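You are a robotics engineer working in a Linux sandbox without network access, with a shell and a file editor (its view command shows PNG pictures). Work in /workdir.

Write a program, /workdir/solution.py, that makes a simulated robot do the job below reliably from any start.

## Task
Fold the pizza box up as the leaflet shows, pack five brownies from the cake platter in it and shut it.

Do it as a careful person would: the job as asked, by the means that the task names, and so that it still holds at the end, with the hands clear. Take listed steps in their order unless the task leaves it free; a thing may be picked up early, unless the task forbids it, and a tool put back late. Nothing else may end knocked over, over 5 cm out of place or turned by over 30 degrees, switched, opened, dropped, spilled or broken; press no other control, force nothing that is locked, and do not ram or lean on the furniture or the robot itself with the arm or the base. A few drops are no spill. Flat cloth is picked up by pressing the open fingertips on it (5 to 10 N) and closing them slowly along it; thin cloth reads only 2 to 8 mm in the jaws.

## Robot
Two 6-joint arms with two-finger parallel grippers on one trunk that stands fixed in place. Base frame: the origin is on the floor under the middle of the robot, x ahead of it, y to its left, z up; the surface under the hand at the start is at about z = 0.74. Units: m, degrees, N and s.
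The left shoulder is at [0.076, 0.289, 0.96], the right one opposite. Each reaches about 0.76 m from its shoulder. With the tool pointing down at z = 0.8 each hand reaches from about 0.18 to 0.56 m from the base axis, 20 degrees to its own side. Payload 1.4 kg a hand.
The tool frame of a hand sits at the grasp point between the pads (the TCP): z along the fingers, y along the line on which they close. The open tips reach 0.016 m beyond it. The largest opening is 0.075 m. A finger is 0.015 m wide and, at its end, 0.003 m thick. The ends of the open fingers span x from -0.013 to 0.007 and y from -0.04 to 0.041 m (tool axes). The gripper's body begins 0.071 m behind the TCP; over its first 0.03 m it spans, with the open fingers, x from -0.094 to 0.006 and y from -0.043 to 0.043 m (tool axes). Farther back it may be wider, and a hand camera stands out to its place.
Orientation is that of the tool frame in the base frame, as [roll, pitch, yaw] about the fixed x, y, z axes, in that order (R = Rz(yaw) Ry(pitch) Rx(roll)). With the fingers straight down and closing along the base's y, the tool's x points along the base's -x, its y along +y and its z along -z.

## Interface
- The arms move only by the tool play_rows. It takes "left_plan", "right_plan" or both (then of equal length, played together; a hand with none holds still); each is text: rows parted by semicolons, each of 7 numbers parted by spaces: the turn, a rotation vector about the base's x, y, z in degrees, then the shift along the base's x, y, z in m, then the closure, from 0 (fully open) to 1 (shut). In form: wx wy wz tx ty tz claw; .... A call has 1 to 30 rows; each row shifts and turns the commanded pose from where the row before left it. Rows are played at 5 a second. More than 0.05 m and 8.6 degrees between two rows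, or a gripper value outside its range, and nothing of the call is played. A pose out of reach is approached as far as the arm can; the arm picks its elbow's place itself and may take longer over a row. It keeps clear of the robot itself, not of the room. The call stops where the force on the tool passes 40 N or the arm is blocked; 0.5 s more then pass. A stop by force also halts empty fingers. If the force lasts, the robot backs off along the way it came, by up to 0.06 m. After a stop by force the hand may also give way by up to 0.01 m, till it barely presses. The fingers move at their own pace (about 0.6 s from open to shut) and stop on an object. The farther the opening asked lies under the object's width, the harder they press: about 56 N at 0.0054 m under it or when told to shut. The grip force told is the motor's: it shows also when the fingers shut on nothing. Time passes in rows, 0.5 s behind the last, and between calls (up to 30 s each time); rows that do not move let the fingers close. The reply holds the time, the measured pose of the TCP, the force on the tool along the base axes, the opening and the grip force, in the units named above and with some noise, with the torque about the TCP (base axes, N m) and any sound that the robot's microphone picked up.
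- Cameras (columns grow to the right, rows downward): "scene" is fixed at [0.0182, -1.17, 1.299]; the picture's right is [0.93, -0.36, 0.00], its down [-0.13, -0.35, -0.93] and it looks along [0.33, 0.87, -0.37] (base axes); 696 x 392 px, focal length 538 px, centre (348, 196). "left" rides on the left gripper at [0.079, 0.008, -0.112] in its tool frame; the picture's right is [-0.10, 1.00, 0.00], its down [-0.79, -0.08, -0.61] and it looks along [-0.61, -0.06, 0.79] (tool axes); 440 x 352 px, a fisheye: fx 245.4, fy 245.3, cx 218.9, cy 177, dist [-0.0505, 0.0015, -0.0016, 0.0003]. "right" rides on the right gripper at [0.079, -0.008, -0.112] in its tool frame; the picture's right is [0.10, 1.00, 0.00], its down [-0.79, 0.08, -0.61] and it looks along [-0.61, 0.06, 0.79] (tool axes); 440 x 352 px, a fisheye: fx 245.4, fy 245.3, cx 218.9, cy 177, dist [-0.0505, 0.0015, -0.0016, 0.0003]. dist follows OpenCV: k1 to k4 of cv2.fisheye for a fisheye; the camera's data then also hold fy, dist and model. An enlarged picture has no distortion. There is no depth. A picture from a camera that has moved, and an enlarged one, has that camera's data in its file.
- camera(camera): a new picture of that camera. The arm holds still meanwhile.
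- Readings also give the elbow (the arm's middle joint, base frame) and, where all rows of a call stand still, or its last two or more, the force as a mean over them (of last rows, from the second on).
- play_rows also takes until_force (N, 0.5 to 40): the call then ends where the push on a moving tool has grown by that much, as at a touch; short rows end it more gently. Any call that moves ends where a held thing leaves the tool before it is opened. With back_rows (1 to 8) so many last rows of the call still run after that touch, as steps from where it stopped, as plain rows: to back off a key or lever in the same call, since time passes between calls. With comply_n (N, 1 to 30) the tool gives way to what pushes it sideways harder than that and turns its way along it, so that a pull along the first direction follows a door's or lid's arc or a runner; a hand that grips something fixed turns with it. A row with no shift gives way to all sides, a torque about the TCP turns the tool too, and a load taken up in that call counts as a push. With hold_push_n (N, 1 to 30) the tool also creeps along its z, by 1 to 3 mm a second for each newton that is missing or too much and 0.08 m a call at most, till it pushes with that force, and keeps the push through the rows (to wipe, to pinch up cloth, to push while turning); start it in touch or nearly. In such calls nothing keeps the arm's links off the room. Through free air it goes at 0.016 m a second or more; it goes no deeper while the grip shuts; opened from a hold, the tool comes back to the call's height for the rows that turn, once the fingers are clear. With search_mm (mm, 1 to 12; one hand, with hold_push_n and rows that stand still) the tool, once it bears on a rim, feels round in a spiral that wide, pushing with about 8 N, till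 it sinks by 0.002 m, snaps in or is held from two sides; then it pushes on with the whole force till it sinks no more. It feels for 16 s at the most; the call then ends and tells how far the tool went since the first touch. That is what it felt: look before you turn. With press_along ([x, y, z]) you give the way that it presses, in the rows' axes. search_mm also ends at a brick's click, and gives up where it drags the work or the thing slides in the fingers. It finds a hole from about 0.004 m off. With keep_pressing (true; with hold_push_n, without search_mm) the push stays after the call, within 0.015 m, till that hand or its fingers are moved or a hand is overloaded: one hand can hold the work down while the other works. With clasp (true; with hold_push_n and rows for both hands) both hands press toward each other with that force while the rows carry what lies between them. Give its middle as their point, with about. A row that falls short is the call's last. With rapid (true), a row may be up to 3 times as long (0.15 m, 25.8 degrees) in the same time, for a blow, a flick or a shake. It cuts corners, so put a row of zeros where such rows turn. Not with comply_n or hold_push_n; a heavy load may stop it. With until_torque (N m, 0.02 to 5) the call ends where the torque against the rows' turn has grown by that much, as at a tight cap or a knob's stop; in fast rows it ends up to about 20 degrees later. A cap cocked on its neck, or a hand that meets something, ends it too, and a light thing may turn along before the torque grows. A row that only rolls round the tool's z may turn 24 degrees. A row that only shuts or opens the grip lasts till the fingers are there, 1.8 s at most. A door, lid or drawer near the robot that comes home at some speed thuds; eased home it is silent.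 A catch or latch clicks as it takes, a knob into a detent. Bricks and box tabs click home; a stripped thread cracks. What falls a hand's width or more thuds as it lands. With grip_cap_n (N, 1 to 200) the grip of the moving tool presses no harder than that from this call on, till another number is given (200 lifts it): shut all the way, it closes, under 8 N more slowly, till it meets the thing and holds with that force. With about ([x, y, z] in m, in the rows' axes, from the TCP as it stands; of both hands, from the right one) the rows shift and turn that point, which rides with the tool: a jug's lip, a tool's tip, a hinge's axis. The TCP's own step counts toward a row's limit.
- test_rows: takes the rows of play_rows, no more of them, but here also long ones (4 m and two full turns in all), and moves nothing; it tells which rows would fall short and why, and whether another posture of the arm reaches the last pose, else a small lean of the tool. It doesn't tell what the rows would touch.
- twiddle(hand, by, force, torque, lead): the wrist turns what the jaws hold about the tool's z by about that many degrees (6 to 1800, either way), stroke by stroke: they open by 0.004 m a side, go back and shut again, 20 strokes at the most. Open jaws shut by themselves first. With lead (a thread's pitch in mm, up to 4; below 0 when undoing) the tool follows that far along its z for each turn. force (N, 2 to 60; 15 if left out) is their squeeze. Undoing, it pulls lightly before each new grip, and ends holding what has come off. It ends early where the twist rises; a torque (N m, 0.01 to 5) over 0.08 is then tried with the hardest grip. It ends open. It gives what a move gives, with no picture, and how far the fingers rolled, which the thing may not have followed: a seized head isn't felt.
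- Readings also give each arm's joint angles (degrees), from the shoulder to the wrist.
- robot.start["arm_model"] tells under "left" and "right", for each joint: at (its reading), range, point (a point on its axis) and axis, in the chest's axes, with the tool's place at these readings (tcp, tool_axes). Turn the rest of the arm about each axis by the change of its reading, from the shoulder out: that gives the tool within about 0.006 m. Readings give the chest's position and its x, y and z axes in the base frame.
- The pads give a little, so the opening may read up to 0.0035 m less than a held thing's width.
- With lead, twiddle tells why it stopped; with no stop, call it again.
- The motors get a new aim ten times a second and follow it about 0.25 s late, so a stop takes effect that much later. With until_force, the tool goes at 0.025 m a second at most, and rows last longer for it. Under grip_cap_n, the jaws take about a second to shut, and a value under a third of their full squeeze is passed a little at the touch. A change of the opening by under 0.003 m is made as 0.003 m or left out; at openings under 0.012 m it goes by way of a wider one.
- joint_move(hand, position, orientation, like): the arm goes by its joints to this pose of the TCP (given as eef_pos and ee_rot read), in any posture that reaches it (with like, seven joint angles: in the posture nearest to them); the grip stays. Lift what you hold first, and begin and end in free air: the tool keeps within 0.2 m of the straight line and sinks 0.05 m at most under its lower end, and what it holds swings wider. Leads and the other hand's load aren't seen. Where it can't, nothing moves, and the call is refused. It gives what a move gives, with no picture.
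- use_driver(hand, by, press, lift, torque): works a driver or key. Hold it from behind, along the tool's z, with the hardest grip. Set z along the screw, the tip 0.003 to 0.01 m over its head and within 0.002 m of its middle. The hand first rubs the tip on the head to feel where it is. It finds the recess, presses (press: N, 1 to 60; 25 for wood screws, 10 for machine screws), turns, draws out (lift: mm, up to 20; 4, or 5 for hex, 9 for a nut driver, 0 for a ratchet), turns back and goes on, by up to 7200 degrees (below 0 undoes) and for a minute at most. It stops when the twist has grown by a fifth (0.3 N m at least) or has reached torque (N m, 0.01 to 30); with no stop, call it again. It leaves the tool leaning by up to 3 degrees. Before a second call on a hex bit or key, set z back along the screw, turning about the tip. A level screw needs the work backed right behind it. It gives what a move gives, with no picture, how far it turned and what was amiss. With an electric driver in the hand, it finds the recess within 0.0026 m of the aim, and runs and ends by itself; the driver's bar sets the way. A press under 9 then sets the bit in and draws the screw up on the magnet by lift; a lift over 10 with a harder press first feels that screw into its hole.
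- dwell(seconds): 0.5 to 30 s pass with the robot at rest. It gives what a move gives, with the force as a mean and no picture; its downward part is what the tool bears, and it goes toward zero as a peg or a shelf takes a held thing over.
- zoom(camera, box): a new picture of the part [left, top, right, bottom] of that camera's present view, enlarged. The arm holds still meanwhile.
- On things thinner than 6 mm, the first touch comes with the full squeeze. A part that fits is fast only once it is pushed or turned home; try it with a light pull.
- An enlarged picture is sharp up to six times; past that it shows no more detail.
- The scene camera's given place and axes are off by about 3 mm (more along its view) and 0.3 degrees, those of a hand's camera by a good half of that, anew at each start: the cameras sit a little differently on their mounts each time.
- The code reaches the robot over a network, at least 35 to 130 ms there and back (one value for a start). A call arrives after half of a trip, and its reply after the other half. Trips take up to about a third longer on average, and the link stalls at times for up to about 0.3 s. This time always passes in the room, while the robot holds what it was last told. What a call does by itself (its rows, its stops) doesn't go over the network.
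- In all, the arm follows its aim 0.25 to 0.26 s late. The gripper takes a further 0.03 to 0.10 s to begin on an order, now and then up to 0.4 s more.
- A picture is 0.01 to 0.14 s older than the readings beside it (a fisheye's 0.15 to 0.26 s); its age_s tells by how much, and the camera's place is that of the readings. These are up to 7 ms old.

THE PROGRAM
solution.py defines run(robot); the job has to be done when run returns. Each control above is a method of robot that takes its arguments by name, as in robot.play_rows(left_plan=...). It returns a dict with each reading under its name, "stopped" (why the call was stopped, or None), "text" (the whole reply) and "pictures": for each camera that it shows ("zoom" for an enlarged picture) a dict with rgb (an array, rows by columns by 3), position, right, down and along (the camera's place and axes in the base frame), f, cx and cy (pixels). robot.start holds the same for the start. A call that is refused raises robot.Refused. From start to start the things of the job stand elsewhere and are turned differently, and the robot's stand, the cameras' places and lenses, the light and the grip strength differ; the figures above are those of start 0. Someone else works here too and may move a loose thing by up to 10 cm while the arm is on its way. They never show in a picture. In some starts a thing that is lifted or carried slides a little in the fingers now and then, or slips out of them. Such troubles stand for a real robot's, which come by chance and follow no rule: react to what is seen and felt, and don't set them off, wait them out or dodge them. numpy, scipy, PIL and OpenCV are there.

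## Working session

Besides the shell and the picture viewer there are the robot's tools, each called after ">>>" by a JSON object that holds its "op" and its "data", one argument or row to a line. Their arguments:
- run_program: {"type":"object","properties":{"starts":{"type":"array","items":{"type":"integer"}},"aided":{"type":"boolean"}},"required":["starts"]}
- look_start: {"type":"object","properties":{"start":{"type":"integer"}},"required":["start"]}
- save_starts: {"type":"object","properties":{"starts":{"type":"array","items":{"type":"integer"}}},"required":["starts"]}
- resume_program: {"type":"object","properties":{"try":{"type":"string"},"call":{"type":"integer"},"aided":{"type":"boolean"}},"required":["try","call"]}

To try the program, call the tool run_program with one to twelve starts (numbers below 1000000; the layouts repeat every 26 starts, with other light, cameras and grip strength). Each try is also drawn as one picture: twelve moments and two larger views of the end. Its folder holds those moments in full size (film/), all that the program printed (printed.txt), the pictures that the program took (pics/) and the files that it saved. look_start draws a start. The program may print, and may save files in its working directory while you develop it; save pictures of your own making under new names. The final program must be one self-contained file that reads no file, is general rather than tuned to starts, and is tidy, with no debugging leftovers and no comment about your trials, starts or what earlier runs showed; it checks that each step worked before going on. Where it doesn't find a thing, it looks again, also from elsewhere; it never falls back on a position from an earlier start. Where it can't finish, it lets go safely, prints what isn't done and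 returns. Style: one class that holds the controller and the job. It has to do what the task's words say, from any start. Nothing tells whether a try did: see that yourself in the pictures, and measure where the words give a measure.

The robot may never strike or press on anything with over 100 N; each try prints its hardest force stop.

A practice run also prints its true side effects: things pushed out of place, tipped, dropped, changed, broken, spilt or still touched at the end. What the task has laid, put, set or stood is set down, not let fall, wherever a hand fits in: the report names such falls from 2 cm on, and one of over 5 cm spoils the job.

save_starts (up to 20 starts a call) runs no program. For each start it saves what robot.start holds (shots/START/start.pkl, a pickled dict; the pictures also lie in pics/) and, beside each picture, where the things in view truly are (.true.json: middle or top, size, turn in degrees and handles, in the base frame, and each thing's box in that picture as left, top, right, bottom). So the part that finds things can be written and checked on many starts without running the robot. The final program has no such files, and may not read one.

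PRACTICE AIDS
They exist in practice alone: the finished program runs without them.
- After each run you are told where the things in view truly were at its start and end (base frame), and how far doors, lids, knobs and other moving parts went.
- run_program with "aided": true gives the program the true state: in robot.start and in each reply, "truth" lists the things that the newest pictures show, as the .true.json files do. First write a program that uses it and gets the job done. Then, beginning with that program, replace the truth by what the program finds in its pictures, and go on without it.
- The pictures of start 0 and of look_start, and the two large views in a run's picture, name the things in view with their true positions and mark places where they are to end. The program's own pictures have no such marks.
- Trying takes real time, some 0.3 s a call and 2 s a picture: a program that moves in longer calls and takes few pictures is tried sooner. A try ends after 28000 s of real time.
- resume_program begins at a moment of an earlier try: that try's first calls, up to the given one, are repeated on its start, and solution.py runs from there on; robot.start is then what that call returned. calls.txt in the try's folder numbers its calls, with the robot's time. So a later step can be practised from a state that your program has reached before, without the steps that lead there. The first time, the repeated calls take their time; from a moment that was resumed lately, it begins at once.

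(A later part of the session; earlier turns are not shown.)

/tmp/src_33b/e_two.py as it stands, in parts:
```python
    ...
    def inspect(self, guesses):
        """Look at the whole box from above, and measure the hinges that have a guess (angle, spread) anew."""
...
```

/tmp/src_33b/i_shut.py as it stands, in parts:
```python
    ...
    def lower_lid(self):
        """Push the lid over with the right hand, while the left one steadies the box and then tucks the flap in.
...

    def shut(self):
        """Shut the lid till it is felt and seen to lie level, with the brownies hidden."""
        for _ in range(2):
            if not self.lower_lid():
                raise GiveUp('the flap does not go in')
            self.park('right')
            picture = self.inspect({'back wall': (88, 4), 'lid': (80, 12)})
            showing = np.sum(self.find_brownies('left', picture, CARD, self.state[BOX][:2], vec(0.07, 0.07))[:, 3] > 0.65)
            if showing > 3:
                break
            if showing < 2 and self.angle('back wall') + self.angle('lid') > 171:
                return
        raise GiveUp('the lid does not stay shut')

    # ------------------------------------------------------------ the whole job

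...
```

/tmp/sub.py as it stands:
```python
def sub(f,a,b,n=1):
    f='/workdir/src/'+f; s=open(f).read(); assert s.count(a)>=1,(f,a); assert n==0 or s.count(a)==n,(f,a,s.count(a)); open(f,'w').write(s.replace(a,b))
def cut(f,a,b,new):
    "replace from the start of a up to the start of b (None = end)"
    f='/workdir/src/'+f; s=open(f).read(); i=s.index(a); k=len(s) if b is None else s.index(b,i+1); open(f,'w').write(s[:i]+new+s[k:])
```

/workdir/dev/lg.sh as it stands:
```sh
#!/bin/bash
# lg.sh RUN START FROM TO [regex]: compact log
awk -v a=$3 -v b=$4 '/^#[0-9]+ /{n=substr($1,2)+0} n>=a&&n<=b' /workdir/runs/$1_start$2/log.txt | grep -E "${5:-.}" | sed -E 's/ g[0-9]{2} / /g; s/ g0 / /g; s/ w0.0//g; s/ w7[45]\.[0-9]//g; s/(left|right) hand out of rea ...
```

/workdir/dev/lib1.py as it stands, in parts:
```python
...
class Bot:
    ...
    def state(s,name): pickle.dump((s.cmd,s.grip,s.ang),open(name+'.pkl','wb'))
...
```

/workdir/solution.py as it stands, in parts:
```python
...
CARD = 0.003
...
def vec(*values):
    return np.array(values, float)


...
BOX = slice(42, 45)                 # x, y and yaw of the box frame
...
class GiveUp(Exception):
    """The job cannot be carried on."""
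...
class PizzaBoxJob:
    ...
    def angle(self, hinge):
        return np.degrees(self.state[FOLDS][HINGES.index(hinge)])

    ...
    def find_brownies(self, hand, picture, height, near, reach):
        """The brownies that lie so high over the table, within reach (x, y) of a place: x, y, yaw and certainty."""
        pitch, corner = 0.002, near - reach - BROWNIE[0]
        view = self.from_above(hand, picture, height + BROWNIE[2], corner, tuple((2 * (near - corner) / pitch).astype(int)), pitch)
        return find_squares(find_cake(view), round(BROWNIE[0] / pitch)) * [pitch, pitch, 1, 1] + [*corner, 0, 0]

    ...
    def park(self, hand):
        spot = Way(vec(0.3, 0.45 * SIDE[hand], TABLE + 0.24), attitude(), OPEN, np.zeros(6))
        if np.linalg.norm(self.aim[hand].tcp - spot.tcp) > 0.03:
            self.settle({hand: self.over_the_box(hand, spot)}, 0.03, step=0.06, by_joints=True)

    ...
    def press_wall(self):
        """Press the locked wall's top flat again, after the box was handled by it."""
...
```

View /tmp/a.png

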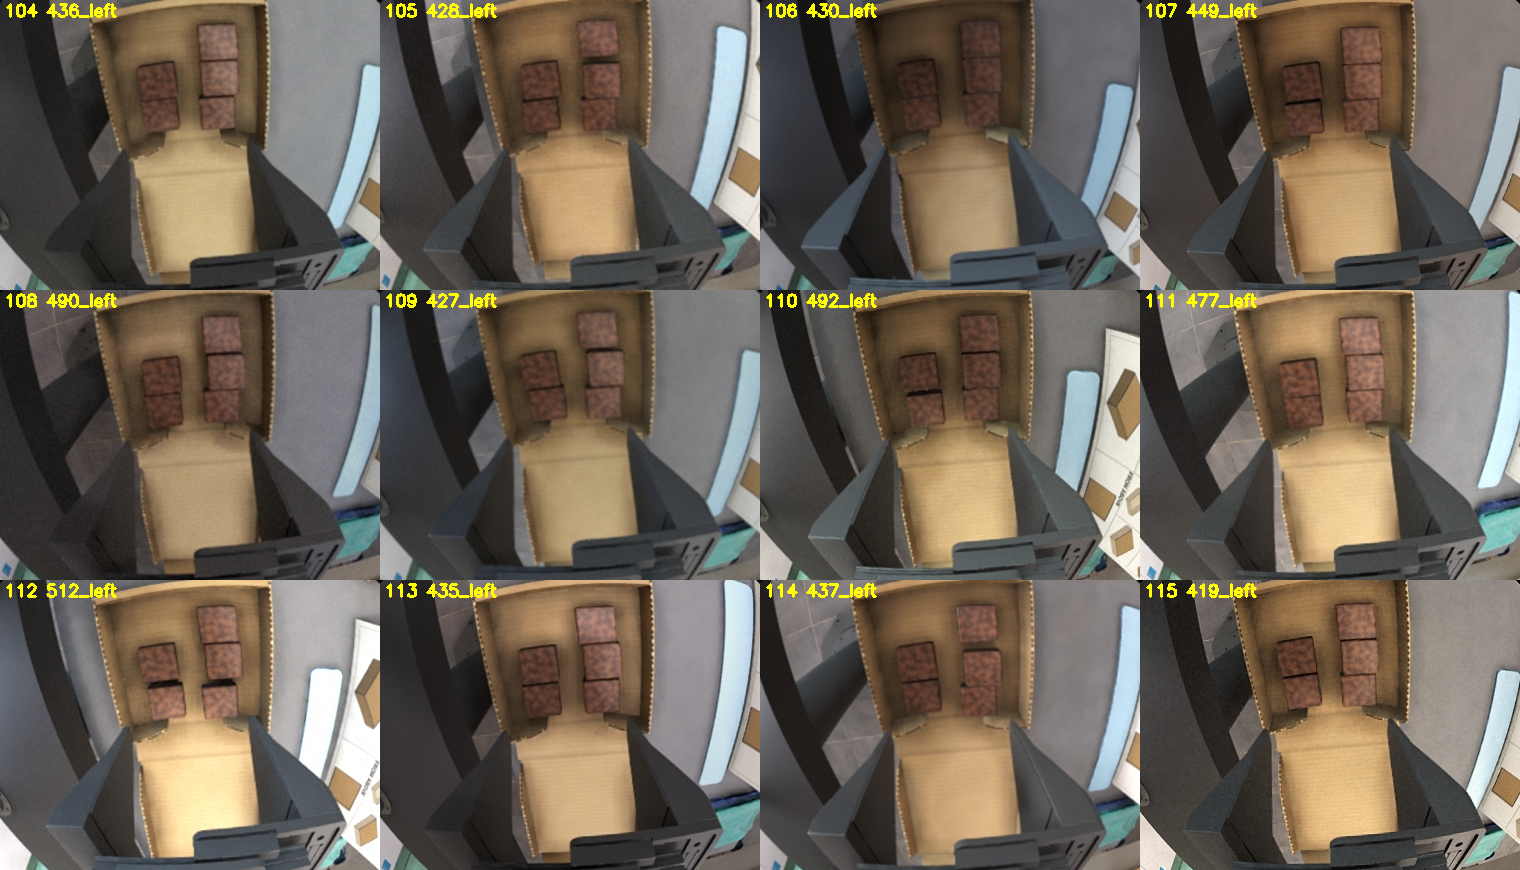

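View /tmp/b.png

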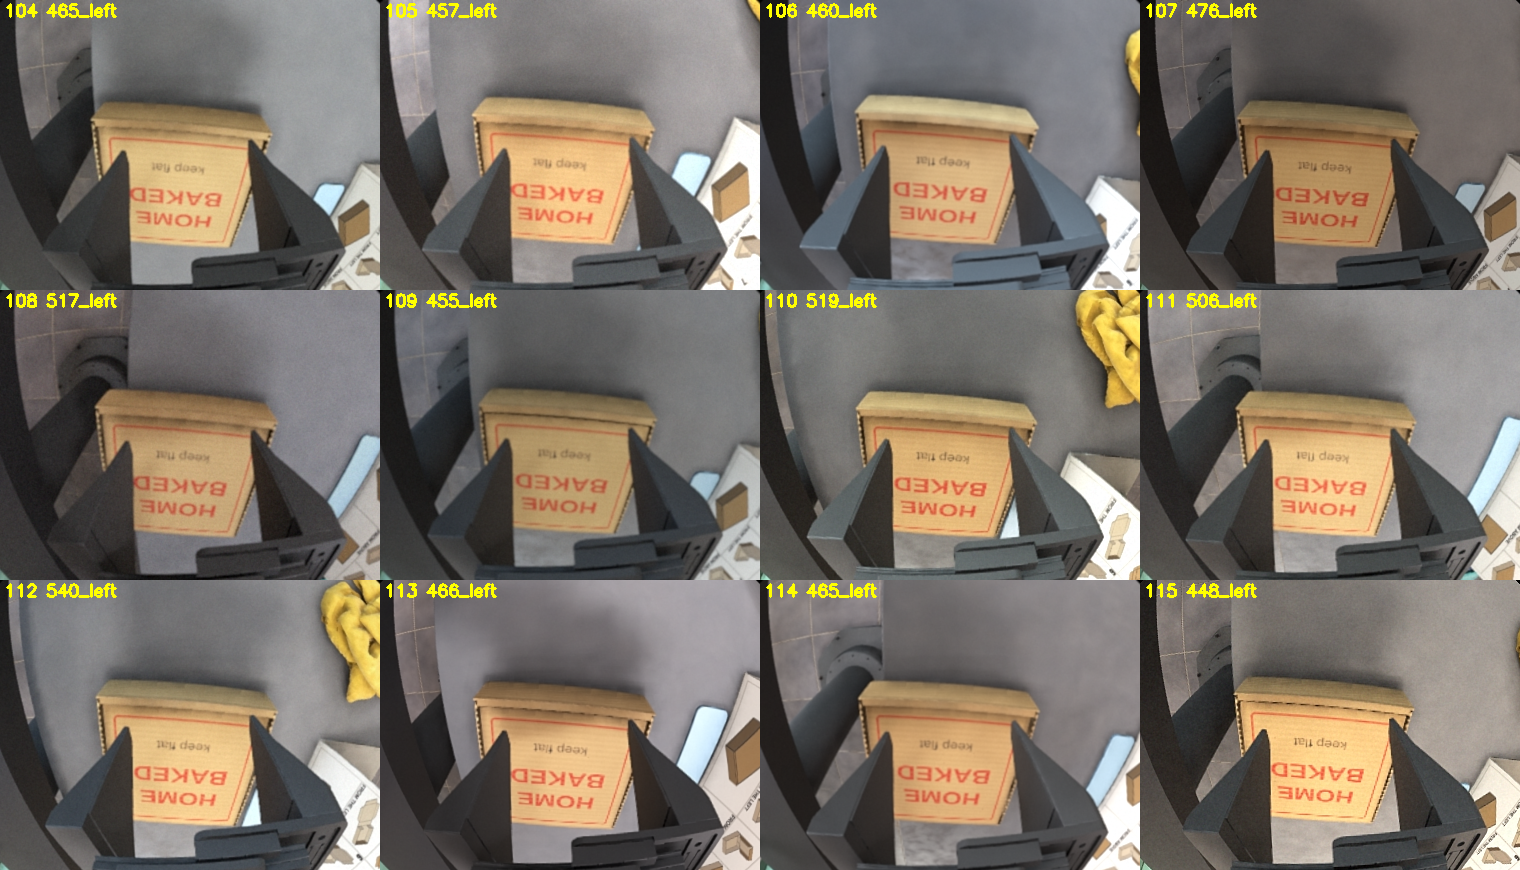

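```bash
cd /workdir; sed -n '/def lock/,$p' src/f_wall.py; for s in 42 45 47 48 50 88 91 95 96; do echo -n "$s: "; awk '/MARK stage5/{f=1} f&&/^#/&&/WT=/{match($0,/WT=[0-9]+/); split($3,a,":"); printf "%s %s | ", a[1], substr($0,RSTART+3,RLENGTH-3)} /MARK stage[67]/{printf "[%s] ",$2}' runs/102_start$s/log.txt; echo; done
```

```text
    def lock(self):
        """With the jaws round the rolled wall, thrust its top down till the tabs click into their slots."""
        heel = self.heel_way
        self.move({'left': [heel(28, 13, pitch=0), heel(30, 13, pitch=-14), heel(30, 13)]}, step=0.012, still=1)
        for cap in (12, 14, 18):
            self.move({'left': [heel(28, 0, 6)]}, step=0.015, still=4, grip_cap_n=cap)
            for _ in range(3):
                self.thrust(0, cap)
                if self.clicks >= 2:
                    return self.seat_wall()
            self.thrust(18, cap)                           # the jaws' friction is gone while they are open
            self.move({'left': [heel(28, 18, 31)]}, step=0.015, still=SET)
        self.move({'left': [heel(28, 18, 10), heel(30, 20), heel(30, 27), heel(44, 27, pitch=-14)]}, step=0.02, grip_cap_n=200)

    def press_phases(self, across, yaw):
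        """Waypoints to come over the locked wall with the shut fingers' ends across it, to lean on it, and to thrust."""
        def at(up, press=0):
            return self.way(vec(across, 0.099 - 0.002 * sin(yaw), 0.054 + up), attitude(yaw), 0, force=-press * Z)

        return [at(0.04), at(0.012), at(0), at(0, 8), at(0, 30), at(-0.021, 40)]

    def press_wall(self):
        """Press the locked wall's top flat again, after the box was handled by it."""
        choice = self.easiest([Choice(60 * abs(across), 'left', partial(self.press_phases, across, yaw))
                               for across, yaw in product((0, 0.03, 0.06, -0.03), (90, -90))], False)
        self.glide('left', choice.phases()[0])
        self.observe('left', self.snap('left'))
        above, near, *down, thrust = choice.phases()
        self.settle({'left': [near]}, 0.002)
        self.move({'left': down}, step=0.012, still=2)
        self.move({'left': [thrust]}, step=0.1)
        self.move({'left': down[-1:]}, step=0.015, still=SET)
        self.settle({'left': [down[1], near, above]}, 0.03, step=0.02)
        self.disturb(0.002, 0.5)

    def holds_wall(self):
        return 0.0065 < self.width('left') < 0.0108

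    def fold_front_wall(self):
        self.clicks = 0
        self.stand_front_wall()
        for _ in range(4):
            if self.roll():
                self.lock()
            self.settle({'left': [self.aim['left']._replace(width=0.027, wrench=np.zeros(6)), self.heel_way(100, 27, pitch=0)]},
                        0.03, grip_cap_n=200)
            self.disturb(0.003, 1)
            if self.clicks >= 2:
                for hinge in SIDES + EARS[2:] + WALL:
                    self.expect(hinge, 89.5, 2)
                return
            self.inspect(dict(zip(WALL, ((55, 14), (20, 10), (70, 25)))))
            self.arrange([Choice(0, 'left', self.roll_phases, True)])
        raise GiveUp('the front wall does not lock')
42: present 86 | crease 85 | leave_box 82 | press_wal 89 | press_wal 90 | press_wal 89 | [stage6] [stage7] leave_box 87 | 
45: present 85 | crease 84 | leave_box 81 | press_wal 88 | [stage6] [stage7] leave_box 86 | 
47: take_box 87 | present 85 | crease 84 | crease 82 | leave_box 81 | press_wal 83 | press_wal 87 | [stage6] [stage7] leave_box 84 | 
48: take_box 86 | present 85 | crease 83 | crease 82 | leave_box 80 | press_wal 86 | press_wal 90 | [stage6] [stage7] leave_box 87 | 
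50: present 87 | twist 86 | crease 85 | crease 84 | leave_box 82 | press_wal 83 | press_wal 85 | [stage6] [stage7] leave_box 83 | 
88: take_box 87 | present 86 | crease 84 | leave_box 82 | press_wal 83 | press_wal 86 | [stage6] [stage7] leave_box 84 | 
91: take_box 87 | present 85 | crease 84 | twist 83 | leave_box 81 | press_wal 84 | press_wal 86 | [stage6] [stage7] leave_box 83 | 
95: present 84 | present 83 | crease 82 | crease 80 | leave_box 78 | press_wal 90 | [stage6] [stage7] leave_box 88 | 
96: present 86 | present 85 | twist 84 | leave_box 82 | press_wal 88 | press_wal 90 | [stage6] [stage7] leave_box 87 | 
```

```bash
cd /workdir; W=170 dev/lg.sh 102 47 1 999 | sed -n '/MARK stage7/,$p' | cut -c1-170
```

```text
MARK stage7 #388 nBE=88 nFE=90 nW=92 nS=90 BW=21 FW=90 WT=87 IW=92 FL=79 fFE=90 fS=90 fW=93 fBE=98
#389 take_box |l -18,99,103 w30.6 F1,1,0 
#390 take_box SEE l ok 0.90 222 est 349,122,0.5 FW~89(90)±1 WT~61(87)±4 IW~101(92)±4 BW~21(21)±2 FL~75(79)±10 fS~90(90)±1 fFE~84(90)±2 fBE~98(98)±4 fW~92(93)±2 nS~91(90)±
#391 take_box |l -17,97,66 w30.6 F0,-1,0 
#392 take_box |l -16,98,29 w30.6 F0,-0,2 
#393 take_box IW=94 |l -17,98,27 w9.0 F0,0,2 
#394 slide B366,150,0.0 |l -15,125,28 w9.0 F0,-3,1 
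#395 hold_stil |l -18,97,27 w9.0 F1,-2,12 
#396 lower_lid |r 2,-372,178 F1,0,-1 
#397 lower_lid |r -2,-308,59 F1,0,1 
#398 lower_lid L=11 |r -5,-83,186 F1,-0,0 
#399 leave_box WT=84 |l -18,95,74 w29.9 F0,-0,-1 
#400 lower_lid |l -0,113,27 F0,1,0 
#401 lower_lid |l -4,105,26 F-1,1,0 
#402 lower_lid L=70 |r -7,-2,92 F-2,-1,0 
#403 lower_lid |l -3,133,35 F-1,-1,0 
#404 tuck_flap |l -1,128,96 F0,-1,-1 
#405 tuck_flap |l -2,130,94 F-1,-0,-0 
#406 tuck_flap FL=101 L=75 |l -0,81,83 F0,2,-1 
#407 tuck_flap L=91 FL=88 |r -6,3,57 F-1,-1,1 |l -2,95,62 F-0,0,0 
#408 tuck_flap |l -5,128,77 F-1,0,-1 
#409 tuck_flap L=94 FL=86 |r -6,3,52 F-2,-2,4 
#411 tuck_flap |r -5,4,53 F1,-0,8 
#412 lower_lid |r -7,4,173 F-1,-1,-1 |l -3,199,150 F-1,-2,-1 
#413 park |r -54,-597,226 w73.4 F1,0,-0 
#414 inspect |l 1,130,151 F0,-0,0 
#415 inspect SEE l ok 0.88 188 est 349,151,-0.6 FW~92(90)±2 WT~62(84)±6 IW~101(95)±6 BW~93(21)±1 L~84(94)±1 FL~74(86)±2 fS~92(90)±1 fFE~84(90)±3 fBE~97(98)±5 fW~92(93)±3 
MARK stage8 #415 nBE=88 nFE=90 nW=92 nS=90 BW=21 FW=90 WT=84 L=94 IW=95 FL=86 fFE=90 fS=90 fW=93 fBE=98
MARK stop #415 nBE=88 nFE=90 nW=92 nS=90 BW=21 FW=90 WT=84 L=94 IW=95 FL=86 fFE=90 fS=90 fW=93 fBE=98
#416 retire |l -0,129,149 F1,1,0 |r -47,-598,226 w73.4 F1,1,-0 
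#417 park |l -51,300,226 F-0,-1,-1 
MARK end #417 nBE=88 nFE=90 nW=92 nS=90 BW=21 FW=90 WT=84 L=94 IW=95 FL=86 fFE=90 fS=90 fW=93 fBE=98
```

```bash
cd /workdir; cat > /tmp/p10.py <<'E'
exec(open('/tmp/sub.py').read())
cut('i_shut.py','    def shut(self):','    # ------------------------------------------------------------ the whole job','''    def lid_is_shut(self):
        """Look whether the lid lies level and hides the brownies."""
        picture = self.inspect({'back wall': (88, 4), 'lid': (80, 12)})
        showing = np.sum(self.find_brownies('left', picture, CARD, self.state[BOX][:2], vec(0.07, 0.07))[:, 3] > 0.65)
        if showing > 3:
            raise GiveUp('the lid has sprung open')
        return showing < 2 and self.angle('back wall') + self.angle('lid') > 171

    def shut(self):
        """Shut the lid, and press the front wall's tabs home once more."""
        for _ in range(2):
            if not self.lower_lid():
                raise GiveUp('the flap does not go in')
            self.park('right')
            if self.lid_is_shut():
                self.press_wall()
                if self.lid_is_shut():
                    return
        raise GiveUp('the lid does not stay shut')

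''')
E
python3 /tmp/p10.py; sed -n '/def lid_is_shut/,/def retire/p' src/i_shut.py; sed -n '/def inspect/,/^$/p' src/e_two.py; cat /tmp/l8.py; dev/mk.sh /tmp/e.py; timeout 500 python3 /tmp/l8.py; cp /tmp/final_v1.py solution.py
```

```text
    def lid_is_shut(self):
        """Look whether the lid lies level and hides the brownies."""
        picture = self.inspect({'back wall': (88, 4), 'lid': (80, 12)})
        showing = np.sum(self.find_brownies('left', picture, CARD, self.state[BOX][:2], vec(0.07, 0.07))[:, 3] > 0.65)
        if showing > 3:
            raise GiveUp('the lid has sprung open')
        return showing < 2 and self.angle('back wall') + self.angle('lid') > 171

    def shut(self):
        """Shut the lid, and press the front wall's tabs home once more."""
        for _ in range(2):
            if not self.lower_lid():
                raise GiveUp('the flap does not go in')
            self.park('right')
            if self.lid_is_shut():
                self.press_wall()
                if self.lid_is_shut():
                    return
        raise GiveUp('the lid does not stay shut')

    # ------------------------------------------------------------ the whole job

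    def retire(self):
    def inspect(self, guesses):
        """Look at the whole box from above, and measure the hinges that have a guess (angle, spread) anew."""
        self.let_go()
        self.glide('left', self.way(vec(0, 0.13, 0.15), attitude(-80), OPEN))
        for hinge, guess in guesses.items():
            self.expect(hinge, *guess)
        picture = self.look('left')
        for hinge in guesses:
            if self.doubt(hinge) > 5:
                self.expect(hinge, self.angle(hinge), 4.5)
        return picture
exec(open('/workdir/dev/rep/lab.py').read())
class L(Lab):
    dy=dz=dr=0
    def leave_box(s,*a):
        super().leave_box(*a); s.state[BOX][1]+=s.DY; 
    def in_front(s,*st):
        w=super().in_front(*st); return {'left':[x._replace(tcp=x.tcp+s.dz*Z) for x in w['left']]}
    def lid_way(s,across,pitch,raised,bent,*a,**k):
        return super().lid_way(across,pitch,raised,bent+s.dr*(60<bent<70),*a,**k)
    def tuck_flap(s,*a):
        s.tries=getattr(s,'tries',0)+1; s.L0=s.A('L'); return super().tuck_flap(*a)
def f(seed,dy,dz,dr,mu=1.1):
    j=setup(seed,(.35,.12,0),dict(fS=(92,91),nS=(92,91),fFE=(85,90),nFE=(85,90),fBE=(95,95),nBE=(95,95),FW=(90,90),WT=(90,90),IW=(90,90),BW=(39,39),fW=(93,93),nW=(93,93),FL=(78,78)),cls=L,log='/tmp/rep/s%d_%d_%d_%d.txt'%(seed,dy,dz,dr),mu_pad=mu)
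    w=j.w; j.DY=dy/1e3; j.dz=dz/1e3; j.dr=dr
    for i in range(5):
        a=w.m.jnt_qposadr[w.m.body('b%d'%i).jntadr[0]]; w.d.qpos[a:a+7]=.35+j.SLOTS[i][0],.12+j.SLOTS[i][2],.7535,1,0,0,0
    w.advance(.3); t=time.time()
    try: j.lower_lid(); j.park('right'); w.advance(3)
    except Exception: return traceback.format_exc()[-600:]
    return '%d dy%d dz%d dr%d tries %d L0 %.0f '%(seed,dy,dz,dr,j.tries,j.L0)+' '.join('%s%.0f'%(short(n),a) for n,a in j.w.angles().items() if short(n) in ('BW','L','FL','fW','nW'))+' t%.0f real%.0f'%(j.w.t,time.time()-t)+str((w.place()*[1e3,1e3,1]).round())
if __name__=='__main__':
  for r in pmap(f,[(1,0,0,0)]+[(s,dy,dz,dr) for s in (4,) for dy in (-6,6) for dz in (-5,6) for dr in (-4,5)]): print(r)
1 dy0 dz0 dr0 tries 1 L0 69 BW89 L91 FL89 fW93 nW93 t61 real5[351. 147.   0.]
4 dy-6 dz-5 dr-4 tries 2 L0 84 BW90 L89 FL90 fW93 nW93 t73 real7[358. 147.  -0.]
4 dy-6 dz-5 dr5 tries 2 L0 85 BW90 L90 FL90 fW93 nW93 t71 real6[358. 148.  -0.]
4 dy-6 dz6 dr-4 tries 1 L0 63 BW89 L90 FL89 fW93 nW93 t61 real6[358. 143.  -0.]
4 dy-6 dz6 dr5 tries 1 L0 72 BW89 L91 FL89 fW93 nW93 t59 real5[358. 145.  -0.]
4 dy6 dz-5 dr-4 tries 1 L0 63 BW89 L90 FL89 fW93 nW93 t61 real5[357. 148.   0.]
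4 dy6 dz-5 dr5 tries 1 L0 72 BW89 L91 FL89 fW93 nW93 t59 real5[357. 148.   0.]
4 dy6 dz6 dr-4 tries 1 L0 63 BW89 L91 FL89 fW93 nW93 t61 real5[357. 148.   0.]
4 dy6 dz6 dr5 tries 2 L0 75 BW89 L90 FL89 fW93 nW93 t68 real6[357. 147.   0.]
```

```bash
cd /workdir; md5sum solution.py /tmp/final_v1.py; ls src; diff -r src /tmp/src_33b; cat dev/final.sh; wc solution.py
```

```text
35313ee0bf029434d836e7e8460f5da4  solution.py
35313ee0bf029434d836e7e8460f5da4  /tmp/final_v1.py
a_head.py
b_see.py
c_move.py
d_job.py
e_two.py
f_wall.py
g_lid.py
h_pack.py
i_shut.py
z_run.py
diff -r src/i_shut.py /tmp/src_33b/i_shut.py
76,83d75
<     def lid_is_shut(self):
<         """Look whether the lid lies level and hides the brownies."""
<         picture = self.inspect({'back wall': (88, 4), 'lid': (80, 12)})
<         showing = np.sum(self.find_brownies('left', picture, CARD, self.state[BOX][:2], vec(0.07, 0.07))[:, 3] > 0.65)
<         if showing > 3:
<             raise GiveUp('the lid has sprung open')
<         return showing < 2 and self.angle('back wall') + self.angle('lid') > 171
< 
85c77
<         """Shut the lid, and press the front wall's tabs home once more."""
---
>         """Shut the lid till it is felt and seen to lie level, with the brownies hidden."""
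90,93c82,87
<             if self.lid_is_shut():
<                 self.press_wall()
<                 if self.lid_is_shut():
<                     return
---
>             picture = self.inspect({'back wall': (88, 4), 'lid': (80, 12)})
>             showing = np.sum(self.find_brownies('left', picture, CARD, self.state[BOX][:2], vec(0.07, 0.07))[:, 3] > 0.65)
>             if showing > 3:
>                 break
>             if showing < 2 and self.angle('back wall') + self.angle('lid') > 171:
>                 return
#!/bin/bash
cd /workdir; cat src/[a-z]_*.py > solution.py; python3 -m py_compile solution.py && rm -rf __pycache__; wc -l solution.py; md5sum solution.py
  1961  13771 113844 solution.py
```

```bash
cd /workdir; cat src/i_shut.py src/z_run.py; grep -n "def press_wall" -A48 src/f_wall.py
```

```text
    # ------------------------------------------------------------ shutting the lid

    def shut_phases(self, across, pitch):
        """Waypoints to come behind the lid, to stand it up, to lead its wings and then its flap in, to press it down
        and to come away."""
        rest, bent, at = self.angle('back wall'), self.angle('lid'), partial(self.lid_way, across, pitch)
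        over = [at(*step, push=2) for step in ((92, 28, 0.13, 58), (92, 42, 0.12, 50), (92, 55, 0.11, 40), (90, 68, 0.105, 32))
                if sum(step[:2]) > min(rest + bent, 150)]
        if rest + bent < 60:                               # the hand comes under the lid as low as the table lets it
            come = [at(19, 0, 0.225, 72, 0.03), at(19, 0, 0.165, 72, 0.011)]
            rise = [at(*step, push=1) for step in ((30, 0, 0.165, 72), *self.RISE)] + [at(90, 9, 0.14, 64, push=0.5)]
        else:
            come, rise = [at(rest, bent, 0.12, np.interp(rest + bent, (100, 160), (64, 32)), off) for off in (0.06, 0.02)], []
        return [come, rise, over, [at(90, bent, 0.105, lean, push=2) for bent, lean in ((73, 29), (77, 27), (81, 25), (86, 23))],
                [at(90, 90, 0.105, 22, push=push) for push in (3, 8)], [at(90, 90, 0.105, 22, off) for off in (0.004, 0.03, 0.12)]]

    def lid_path(self, across, pitch):
        return [way for phase in self.shut_phases(across, pitch) for way in phase[:1] + phase[-1:]]

    def in_front(self, *steps):
        """Waypoints of the left hand's shut fingers in front of the box, from steps of y and z in mm and their lean."""
        return {'left': [self.way(vec(0, y, z) / 1000, turn(X, -lean) @ attitude(), 0) for y, z, lean in steps]}

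    def at_flap(self, *steps):
        """Waypoints of the left fingers at the flap, from steps of the lid's angle and mm ahead of and below its edge."""
        return self.in_front(*[(193 * np.sin(np.radians(bent)) - 101.5 + ahead, max(193 * np.cos(np.radians(bent)) + 52 - below, 62), 32)
                               for bent, ahead, below in steps])

    def tuck_flap(self, deeper, ajar, tuck, press):
        """Push the flap in near its end with the left fingers, lower the lid with them and press it shut.
        If the flap does not go in behind the front wall, the lid is let up again before the flap is bent out."""
        bent = np.degrees(np.arccos(np.clip((self.in_box('right', TIP)[0][2] - 0.0543) / 0.105, 0.2, 0.5)))
        self.settle(self.at_flap((bent, 52, 26)), 0.003, step=0.02)
        self.move(self.at_flap((bent, 24, 33), (bent, -3 - deeper, 38)), step=0.008, still=1)
        self.move({'right': tuck, **self.at_flap(*[(low, ahead - deeper, 36) for low, ahead in ((73, -4), (77, -4), (81, -2), (86, 3))])},
                  step=0.005, still=2)
        if self.in_box('right', TIP)[0][2] < 0.072:
            self.move(self.in_front((130, 76, 32)), step=0.025)
            self.move({'right': press[:1]}, step=0.01, still=2)
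            if 0.042 < self.in_box('right', TIP)[0][2] < 0.06:
                self.move({'right': press}, step=0.01, still=SET)
                return True
        self.settle({'right': [ajar._replace(wrench=np.zeros(6))], **self.in_front((135, 70, 30))}, 0.003, step=0.01)
        return False

    def lower_lid(self):
        """Push the lid over with the right hand, while the left one steadies the box and then tucks the flap in.
        Tells whether the lid was felt to go down."""
        lying = self.angle('back wall') + self.angle('lid') < 60
        self.park('right')
        if lying:
            self.take_box(28, 0.03)
            place = vec(max(0.35, self.table_edge + 0.08), 0.15, 0)
            if np.linalg.norm((place - self.state[BOX]) * [1, 0.8, 0.2]) > 0.015:
                self.slide('left', place)
            self.hold_still(12, 28)
        choice = self.easiest([Choice(60 * abs(across) + 0.1 * pitch, 'right', partial(self.lid_path, across, pitch))
                               for across, pitch in product((0, 0.025, 0.05, -0.03, -0.06), (0, 12, 24))], False)
        come, rise, over, tuck, press, away = self.shut_phases(*choice.phases.args)
        self.glide('right', lifted(come[0], 0.12 * lying))
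        if not self.settle({'right': come}, 0.005) and self.miss('right', come[-1]) > 0.02:
            raise GiveUp('the lid is out of reach')
        if lying:
            self.move({'right': rise}, step=0.016, still=1)
            self.leave_box(28, 0.03)
        self.settle(self.in_front((125, 70, 38), (112, 27, 38)), 0.004, step=0.02)
        self.move(self.in_front((106, 27, 38)), step=0.01)
        self.move({'right': over}, step=0.012, still=1)
        self.move(self.in_front((135, 35, 38)), step=0.02)
        tucked = any(self.tuck_flap(deeper, over[-1], tuck, press) for deeper in (0, 6, 12, 3, 9))
        self.settle({'right': away, **self.in_front((200, 150, 30))}, 0.03, step=0.012)
        self.disturb(0.008, 3)
        return tucked

    def lid_is_shut(self):
        """Look whether the lid lies level and hides the brownies."""
        picture = self.inspect({'back wall': (88, 4), 'lid': (80, 12)})
        showing = np.sum(self.find_brownies('left', picture, CARD, self.state[BOX][:2], vec(0.07, 0.07))[:, 3] > 0.65)
        if showing > 3:
            raise GiveUp('the lid has sprung open')
        return showing < 2 and self.angle('back wall') + self.angle('lid') > 171

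    def shut(self):
        """Shut the lid, and press the front wall's tabs home once more."""
        for _ in range(2):
            if not self.lower_lid():
                raise GiveUp('the flap does not go in')
            self.park('right')
            if self.lid_is_shut():
                self.press_wall()
                if self.lid_is_shut():
                    return
        raise GiveUp('the lid does not stay shut')

    # ------------------------------------------------------------ the whole job

    def retire(self):
        """Let go of the box and take both hands out of the way."""
        self.move({'right': [self.aim['right']._replace(width=OPEN, wrench=np.zeros(6))]} if self.holding else
                  {hand: [self.aim[hand]] for hand in HANDS}, still=1, grip_cap_n=200)
        if self.holding:
            self.settle({'right': [lifted(self.aim['right'], 0.05)]}, 0.03)
            self.park('right')
            self.reset(TILT, 0, 0)
            self.leave_box()
        self.let_go()
        for hand in HANDS:
            self.park(hand)

    def steps(self):
        return [('find the blank and the brownies', self.survey), ('fold the sides up', self.fold_sides),
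                ('stand the sides upright', self.flatten_sides), ('fold the ears in', self.fold_ears),
                ('roll the front wall over the ears', self.fold_front_wall),
                ('crease the back wall, the wings and the flap', self.fold_lid), ('pack five brownies', self.pack),
                ('shut the lid', self.shut)]

    def run(self):
        steps = self.steps()
        try:
            while steps:
                steps[0][1]()
                del steps[0]
        except (GiveUp, self.robot.Refused) as trouble:
            print('Stopped: %s. Not done: %s.' % (trouble, '; '.join(name for name, _ in steps)))
        self.retire()


def run(robot):
    PizzaBoxJob(robot).run()
125:    def press_wall(self):
126-        """Press the locked wall's top flat again, after the box was handled by it."""
127-        choice = self.easiest([Choice(60 * abs(across), 'left', partial(self.press_phases, across, yaw))
128-                               for across, yaw in product((0, 0.03, 0.06, -0.03), (90, -90))], False)
129-        self.glide('left', choice.phases()[0])
130-        self.observe('left', self.snap('left'))
131-        above, near, *down, thrust = choice.phases()
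132-        self.settle({'left': [near]}, 0.002)
133-        self.move({'left': down}, step=0.012, still=2)
134-        self.move({'left': [thrust]}, step=0.1)
135-        self.move({'left': down[-1:]}, step=0.015, still=SET)
136-        self.settle({'left': [down[1], near, above]}, 0.03, step=0.02)
137-        self.disturb(0.002, 0.5)
138-
139-    def holds_wall(self):
140-        return 0.0065 < self.width('left') < 0.0108
141-
142-    def fold_front_wall(self):
143-        self.clicks = 0
144-        self.stand_front_wall()
145-        for _ in range(4):
146-            if self.roll():
147-                self.lock()
148-            self.settle({'left': [self.aim['left']._replace(width=0.027, wrench=np.zeros(6)), self.heel_way(100, 27, pitch=0)]},
149-                        0.03, grip_cap_n=200)
150-            self.disturb(0.003, 1)
151-            if self.clicks >= 2:
152-                for hinge in SIDES + EARS[2:] + WALL:
153-                    self.expect(hinge, 89.5, 2)
154-                return
155-            self.inspect(dict(zip(WALL, ((55, 14), (20, 10), (70, 25)))))
156-            self.arrange([Choice(0, 'left', self.roll_phases, True)])
157-        raise GiveUp('the front wall does not lock')
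```

```bash
cd /workdir; dev/final.sh; cp solution.py /tmp/final_v2.py; cp -r src /tmp/src_34a
```

```text
1967 solution.py
3489fcf9f9050f18383aa73efecaae24  solution.py
```

>>> {"op": "run_program", "data": {
  "starts": [116,117,118,119,120,121,122,123,124,125,126,127],
  "aided": false
}}

```text
start 116: the program ran to its end; ended at 981 s after 492 calls; force stops 3, the hardest at 49 N; side effects: none; picture: runs/105_start116/film.png
truly, at the start (base frame, m): pizza box middle [0.377, 0.054, 0.741], turned -174.0 degrees; brownie middle [0.566, 0.21, 0.757], turned -87.0 degrees; pizza box inside top [0.377, 0.052, 0.743], turned -174.0 degrees; brownie middle [0.564, 0.132, 0.757], turned -92.0 degrees; brownie middle [0.566, -0.023, 0.757], turned -88.0 degrees; brownie middle [0.565, -0.1, 0.757], turned -87.0 degrees; brownie middle [0.565, 0.055, 0.757], turned -91.0 degrees; pizza box inner wall middle [0.359, 0.237, 0.741], turned to 0.0 degrees (shut 90.0, open 0.0); pizza box wall top middle [0.361, 0.209, 0.741], turned to -0.0 degrees (shut 90.0, open 0.0); pizza box right back ear middle [0.268, -0.084, 0.741], turned to 0.0 degrees (shut 90.0, open 0.0); pizza box front wall middle [0.364, 0.18, 0.741], turned to -0.0 degrees (shut 90.0, open 0.0); pizza box right lid wing middle [0.29, -0.209, 0.741], turned to 0.0 degrees (shut 90.0, open 0.0); pizza box back wall middle [0.389, -0.073, 0.741], turned to -0.0 degrees (shut 90.0, open 0.0); pizza box lid middle [0.401, -0.194, 0.741], turned to 0.0 degrees (shut 90.0, open 0.0); pizza box left front ear middle [0.486, 0.193, 0.741], turned to -0.0 degrees (shut 90.0, open 0.0); pizza box right front ear middle [0.243, 0.169, 0.741], turned to -0.0 degrees (shut 90.0,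 open 0.0)
truly, at the end (base frame, m): pizza box middle [0.371, 0.159, 0.741], turned -179.0 degrees; pizza box wall top middle [0.369, 0.257, 0.793], turned to 87.5 degrees (shut 90.0, open 0.0); pizza box front wall middle [0.369, 0.261, 0.767], turned to 89.4 degrees (shut 90.0, open 0.0); pizza box lid flap middle [0.369, 0.249, 0.776], turned to 88.8 degrees (shut 90.0, open 0.0); pizza box lid middle [0.372, 0.152, 0.795], turned to 90.7 degrees (shut 90.0, open 0.0); pizza box right lid wing middle [0.281, 0.154, 0.775], turned to 93.0 degrees (shut 90.0, open 0.0); pizza box right side middle [0.275, 0.157, 0.767], turned to 89.7 degrees (shut 90.0, open 0.0); pizza box left side middle [0.468, 0.161, 0.767], turned to 90.6 degrees (shut 90.0, open 0.0); folded teal t-shirt middle [0.665, -0.28, 0.771], turned -89.0 degrees; yellow t-shirt middle [0.673, 0.509, 0.773], its own corners (two of the hem, then the upper outer ends) [[0.658, 0.466, 0.741], [0.653, 0.52, 0.741], [0.654, 0.608, 0.741], [0.725, 0.464, 0.741]], the middle of its top edge [0.675, 0.539, 0.797], 19% lying open; folded blue t-shirt middle [0.675, -0.276, 0.75], turned -91.0 degrees
truly, parts that move: pizza box inner wall turns from 90 (shut) to 0 (open) degrees: 0 at the start, 0 to 138.8 on the way, 91.7 at the end; pizza box wall top turns from 90 (shut) to 0 (open) degrees: -0 at the start, -0.9 to 89.9 on the way, 87.5 at the end; pizza box right back ear turns from 90 (shut) to 0 (open) degrees: 0 at the start, -74.1 to 172 on the way, 102.6 at the end; pizza box front wall turns from 90 (shut) to 0 (open) degrees: -0 at the start, -0.1 to 90.6 on the way, 89.4 at the end; pizza box right lid wing turns from 90 (shut) to 0 (open) degrees: 0 at the start, 0 to 157.9 on the way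, 93 at the end; pizza box back wall turns from 90 (shut) to 0 (open) degrees: -0 at the start, -1.3 to 90.8 on the way, 88.2 at the end; pizza box lid turns from 90 (shut) to 0 (open) degrees: 0 at the start, -3.8 to 93.8 on the way, 90.7 at the end; pizza box left front ear turns from 90 (shut) to 0 (open) degrees: -0 at the start, -61.9 to 134.4 on the way, 89.6 at the end

start 117: the program ran to its end; ended at 984 s after 482 calls; force stops 3, the hardest at 48 N; side effects: none; picture: runs/105_start117/film.png
truly, at the start (base frame, m): pizza box middle [0.476, -0.11, 0.741], turned 174.0 degrees; brownie middle [0.716, -0.172, 0.757], turned -88.0 degrees; pizza box inside top [0.475, -0.112, 0.743], turned 174.0 degrees; brownie middle [0.714, -0.017, 0.757], turned -92.0 degrees; brownie middle [0.715, -0.25, 0.757], turned -87.0 degrees; brownie middle [0.716, 0.06, 0.757], turned -87.0 degrees; brownie middle [0.715, -0.095, 0.757], turned -91.0 degrees; pizza box right back ear middle [0.342, -0.224, 0.741], turned to 0.0 degrees (shut 90.0, open 0.0); pizza box right side middle [0.354, -0.098, 0.741], turned to 0.0 degrees (shut 90.0, open 0.0); pizza box back wall middle [0.463, -0.237, 0.741], turned to -0.0 degrees (shut 90.0, open 0.0); pizza box right lid wing middle [0.339, -0.351, 0.741], turned to 0.0 degrees (shut 90.0, open 0.0); pizza box lid middle [0.451, -0.358, 0.741], turned to 0.0 degrees (shut 90.0, open 0.0); pizza box right front ear middle [0.367, 0.029, 0.741], turned to -0.0 degrees (shut 90.0, open 0.0); pizza box front wall middle [0.488, 0.017, 0.741], turned to -0.0 degrees (shut 90.0, open 0.0); pizza box left back ear middle [0.585, -0.248, 0.741], turned to 0.0 degrees (shut 90.0, open 0.0); pizza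 box left side middle [0.597, -0.122, 0.741], turned to 0.0 degrees (shut 90.0, open 0.0)
truly, at the end (base frame, m): pizza box wall top middle [0.424, 0.244, 0.793], turned to 83.5 degrees (shut 90.0, open 0.0); pizza box front wall middle [0.424, 0.247, 0.767], turned to 89.5 degrees (shut 90.0, open 0.0); pizza box inner wall middle [0.424, 0.24, 0.768], turned to 95.6 degrees (shut 90.0, open 0.0); pizza box lid flap middle [0.424, 0.236, 0.771], turned to 87.7 degrees (shut 90.0, open 0.0); pizza box right side middle [0.324, 0.149, 0.767], turned to 90.0 degrees (shut 90.0, open 0.0); pizza box right lid wing middle [0.329, 0.145, 0.772], turned to 93.0 degrees (shut 90.0, open 0.0); pizza box lid middle [0.42, 0.139, 0.792], turned to 92.1 degrees (shut 90.0, open 0.0); pizza box left side middle [0.517, 0.142, 0.767], turned to 90.4 degrees (shut 90.0, open 0.0)
truly, parts that move: pizza box right back ear turns from 90 (shut) to 0 (open) degrees: 0 at the start, -77.6 to 172 on the way, 102.4 at the end; pizza box right side turns from 90 (shut) to 0 (open) degrees: 0 at the start, 0 to 160.7 on the way, 90 at the end; pizza box back wall turns from 90 (shut) to 0 (open) degrees: -0 at the start, -0.8 to 23.6 on the way, 23.6 at the end; pizza box right lid wing turns from 90 (shut) to 0 (open) degrees: 0 at the start, 0 to 158.3 on the way, 93 at the end; pizza box lid turns from 90 (shut) to 0 (open) degrees: 0 at the start, -1.8 to 93.7 on the way, 92.1 at the end; pizza box right front ear turns from 90 (shut) to 0 (open) degrees: -0 at the start, -77.6 to 134.4 on the way, 89.6 at the end; pizza box front wall turns from 90 (shut) to 0 (open) degrees: -0 at the start, -0.1 to 90.7 on the way, 89.5 at the end; pizza box left back ear turns from 90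 (shut) to 0 (open) degrees: 0 at the start, -65.8 to 172 on the way, 99.9 at the end

start 118: the program ran to its end; ended at 885 s after 432 calls; force stops 5, the hardest at 52 N; side effects: none; picture: runs/105_start118/film.png
truly, at the start (base frame, m): pizza box middle [0.338, -0.104, 0.741], turned 168.0 degrees; brownie middle [0.561, -0.089, 0.757], turned -90.0 degrees; pizza box inside top [0.338, -0.105, 0.743], turned 168.0 degrees; brownie middle [0.563, -0.244, 0.757], turned -86.0 degrees; brownie middle [0.561, 0.066, 0.757], turned -86.0 degrees; brownie middle [0.563, -0.167, 0.757], turned -87.0 degrees; brownie middle [0.56, -0.012, 0.757], turned -91.0 degrees; pizza box inner wall middle [0.378, 0.077, 0.741], turned to 0.0 degrees (shut 90.0, open 0.0); pizza box wall top middle [0.372, 0.049, 0.741], turned to -0.0 degrees (shut 90.0, open 0.0); pizza box front wall middle [0.366, 0.021, 0.741], turned to -0.0 degrees (shut 90.0, open 0.0); pizza box right front ear middle [0.246, 0.047, 0.741], turned to -0.0 degrees (shut 90.0, open 0.0); pizza box left front ear middle [0.485, -0.005, 0.741], turned to -0.0 degrees (shut 90.0, open 0.0); pizza box right side middle [0.219, -0.078, 0.741], turned to 0.0 degrees (shut 90.0, open 0.0); pizza box back wall middle [0.311, -0.228, 0.741], turned to -0.0 degrees (shut 90.0, open 0.0); pizza box right back ear middle [0.192, -0.202, 0.741], turned to 0.0 degrees (shut 90.0, open 0.0); pizza box left back ear middle [0.431, -0.254, 0.741], turned to 0.0 degrees (shut 90.0, open 0.0)
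truly, at the end (base frame, m): pizza box middle [0.348, 0.151, 0.741], turned 180.0 degrees; pizza box wall top middle [0.348, 0.25, 0.793], turned to 88.2 degrees (shut 90.0, open 0.0); pizza box front wall middle [0.348, 0.253, 0.767], turned to 89.4 degrees (shut 90.0, open 0.0); pizza box lid flap middle [0.348, 0.241, 0.778], turned to 89.3 degrees (shut 90.0, open 0.0); pizza box lid middle [0.348, 0.144, 0.796], turned to 90.1 degrees (shut 90.0, open 0.0); pizza box right lid wing middle [0.257, 0.149, 0.776], turned to 93.0 degrees (shut 90.0, open 0.0); pizza box right side middle [0.251, 0.152, 0.767], turned to 90.2 degrees (shut 90.0, open 0.0); pizza box left side middle [0.444, 0.15, 0.767], turned to 90.6 degrees (shut 90.0, open 0.0); folded teal t-shirt middle [0.665, -0.43, 0.771], turned -89.0 degrees; folded blue t-shirt middle [0.675, -0.426, 0.75], turned -91.0 degrees; yellow t-shirt middle [0.673, 0.359, 0.773], its own corners (two of the hem, then the upper outer ends) [[0.658, 0.316, 0.741], [0.653, 0.37, 0.741], [0.654, 0.458, 0.741], [0.725, 0.314, 0.741]], the middle of its top edge [0.675, 0.389, 0.797], 19% lying open
truly, parts that move: pizza box inner wall turns from 90 (shut) to 0 (open) degrees: 0 at the start, 0 to 140.2 on the way, 91 at the end; pizza box wall top turns from 90 (shut) to 0 (open) degrees: -0 at the start, -1.4 to 89.6 on the way, 88.2 at the end; pizza box front wall turns from 90 (shut) to 0 (open) degrees: -0 at the start, -0.4 to 90.7 on the way, 89.4 at the end; pizza box right front ear turns from 90 (shut) to 0 (open) degrees: -0 at the start, -76.1 to 131.5 on the way, 89.6 at the end; pizza box left front ear turns from 90 (shut) to 0 (open) degrees: -0 at the start, -63.3 to 131.6 on the way, 89.6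 at the end; pizza box right side turns from 90 (shut) to 0 (open) degrees: 0 at the start, 0 to 160.2 on the way, 90.2 at the end; pizza box back wall turns from 90 (shut) to 0 (open) degrees: -0 at the start, -2.4 to 90.9 on the way, 88.5 at the end; pizza box right back ear turns from 90 (shut) to 0 (open) degrees: 0 at the start, -76.1 to 172 on the way, 102.4 at the end

start 119: the program ran to its end; ended at 829 s after 410 calls; force stops 3, the hardest at 50 N; side effects: none; picture: runs/105_start119/film.png
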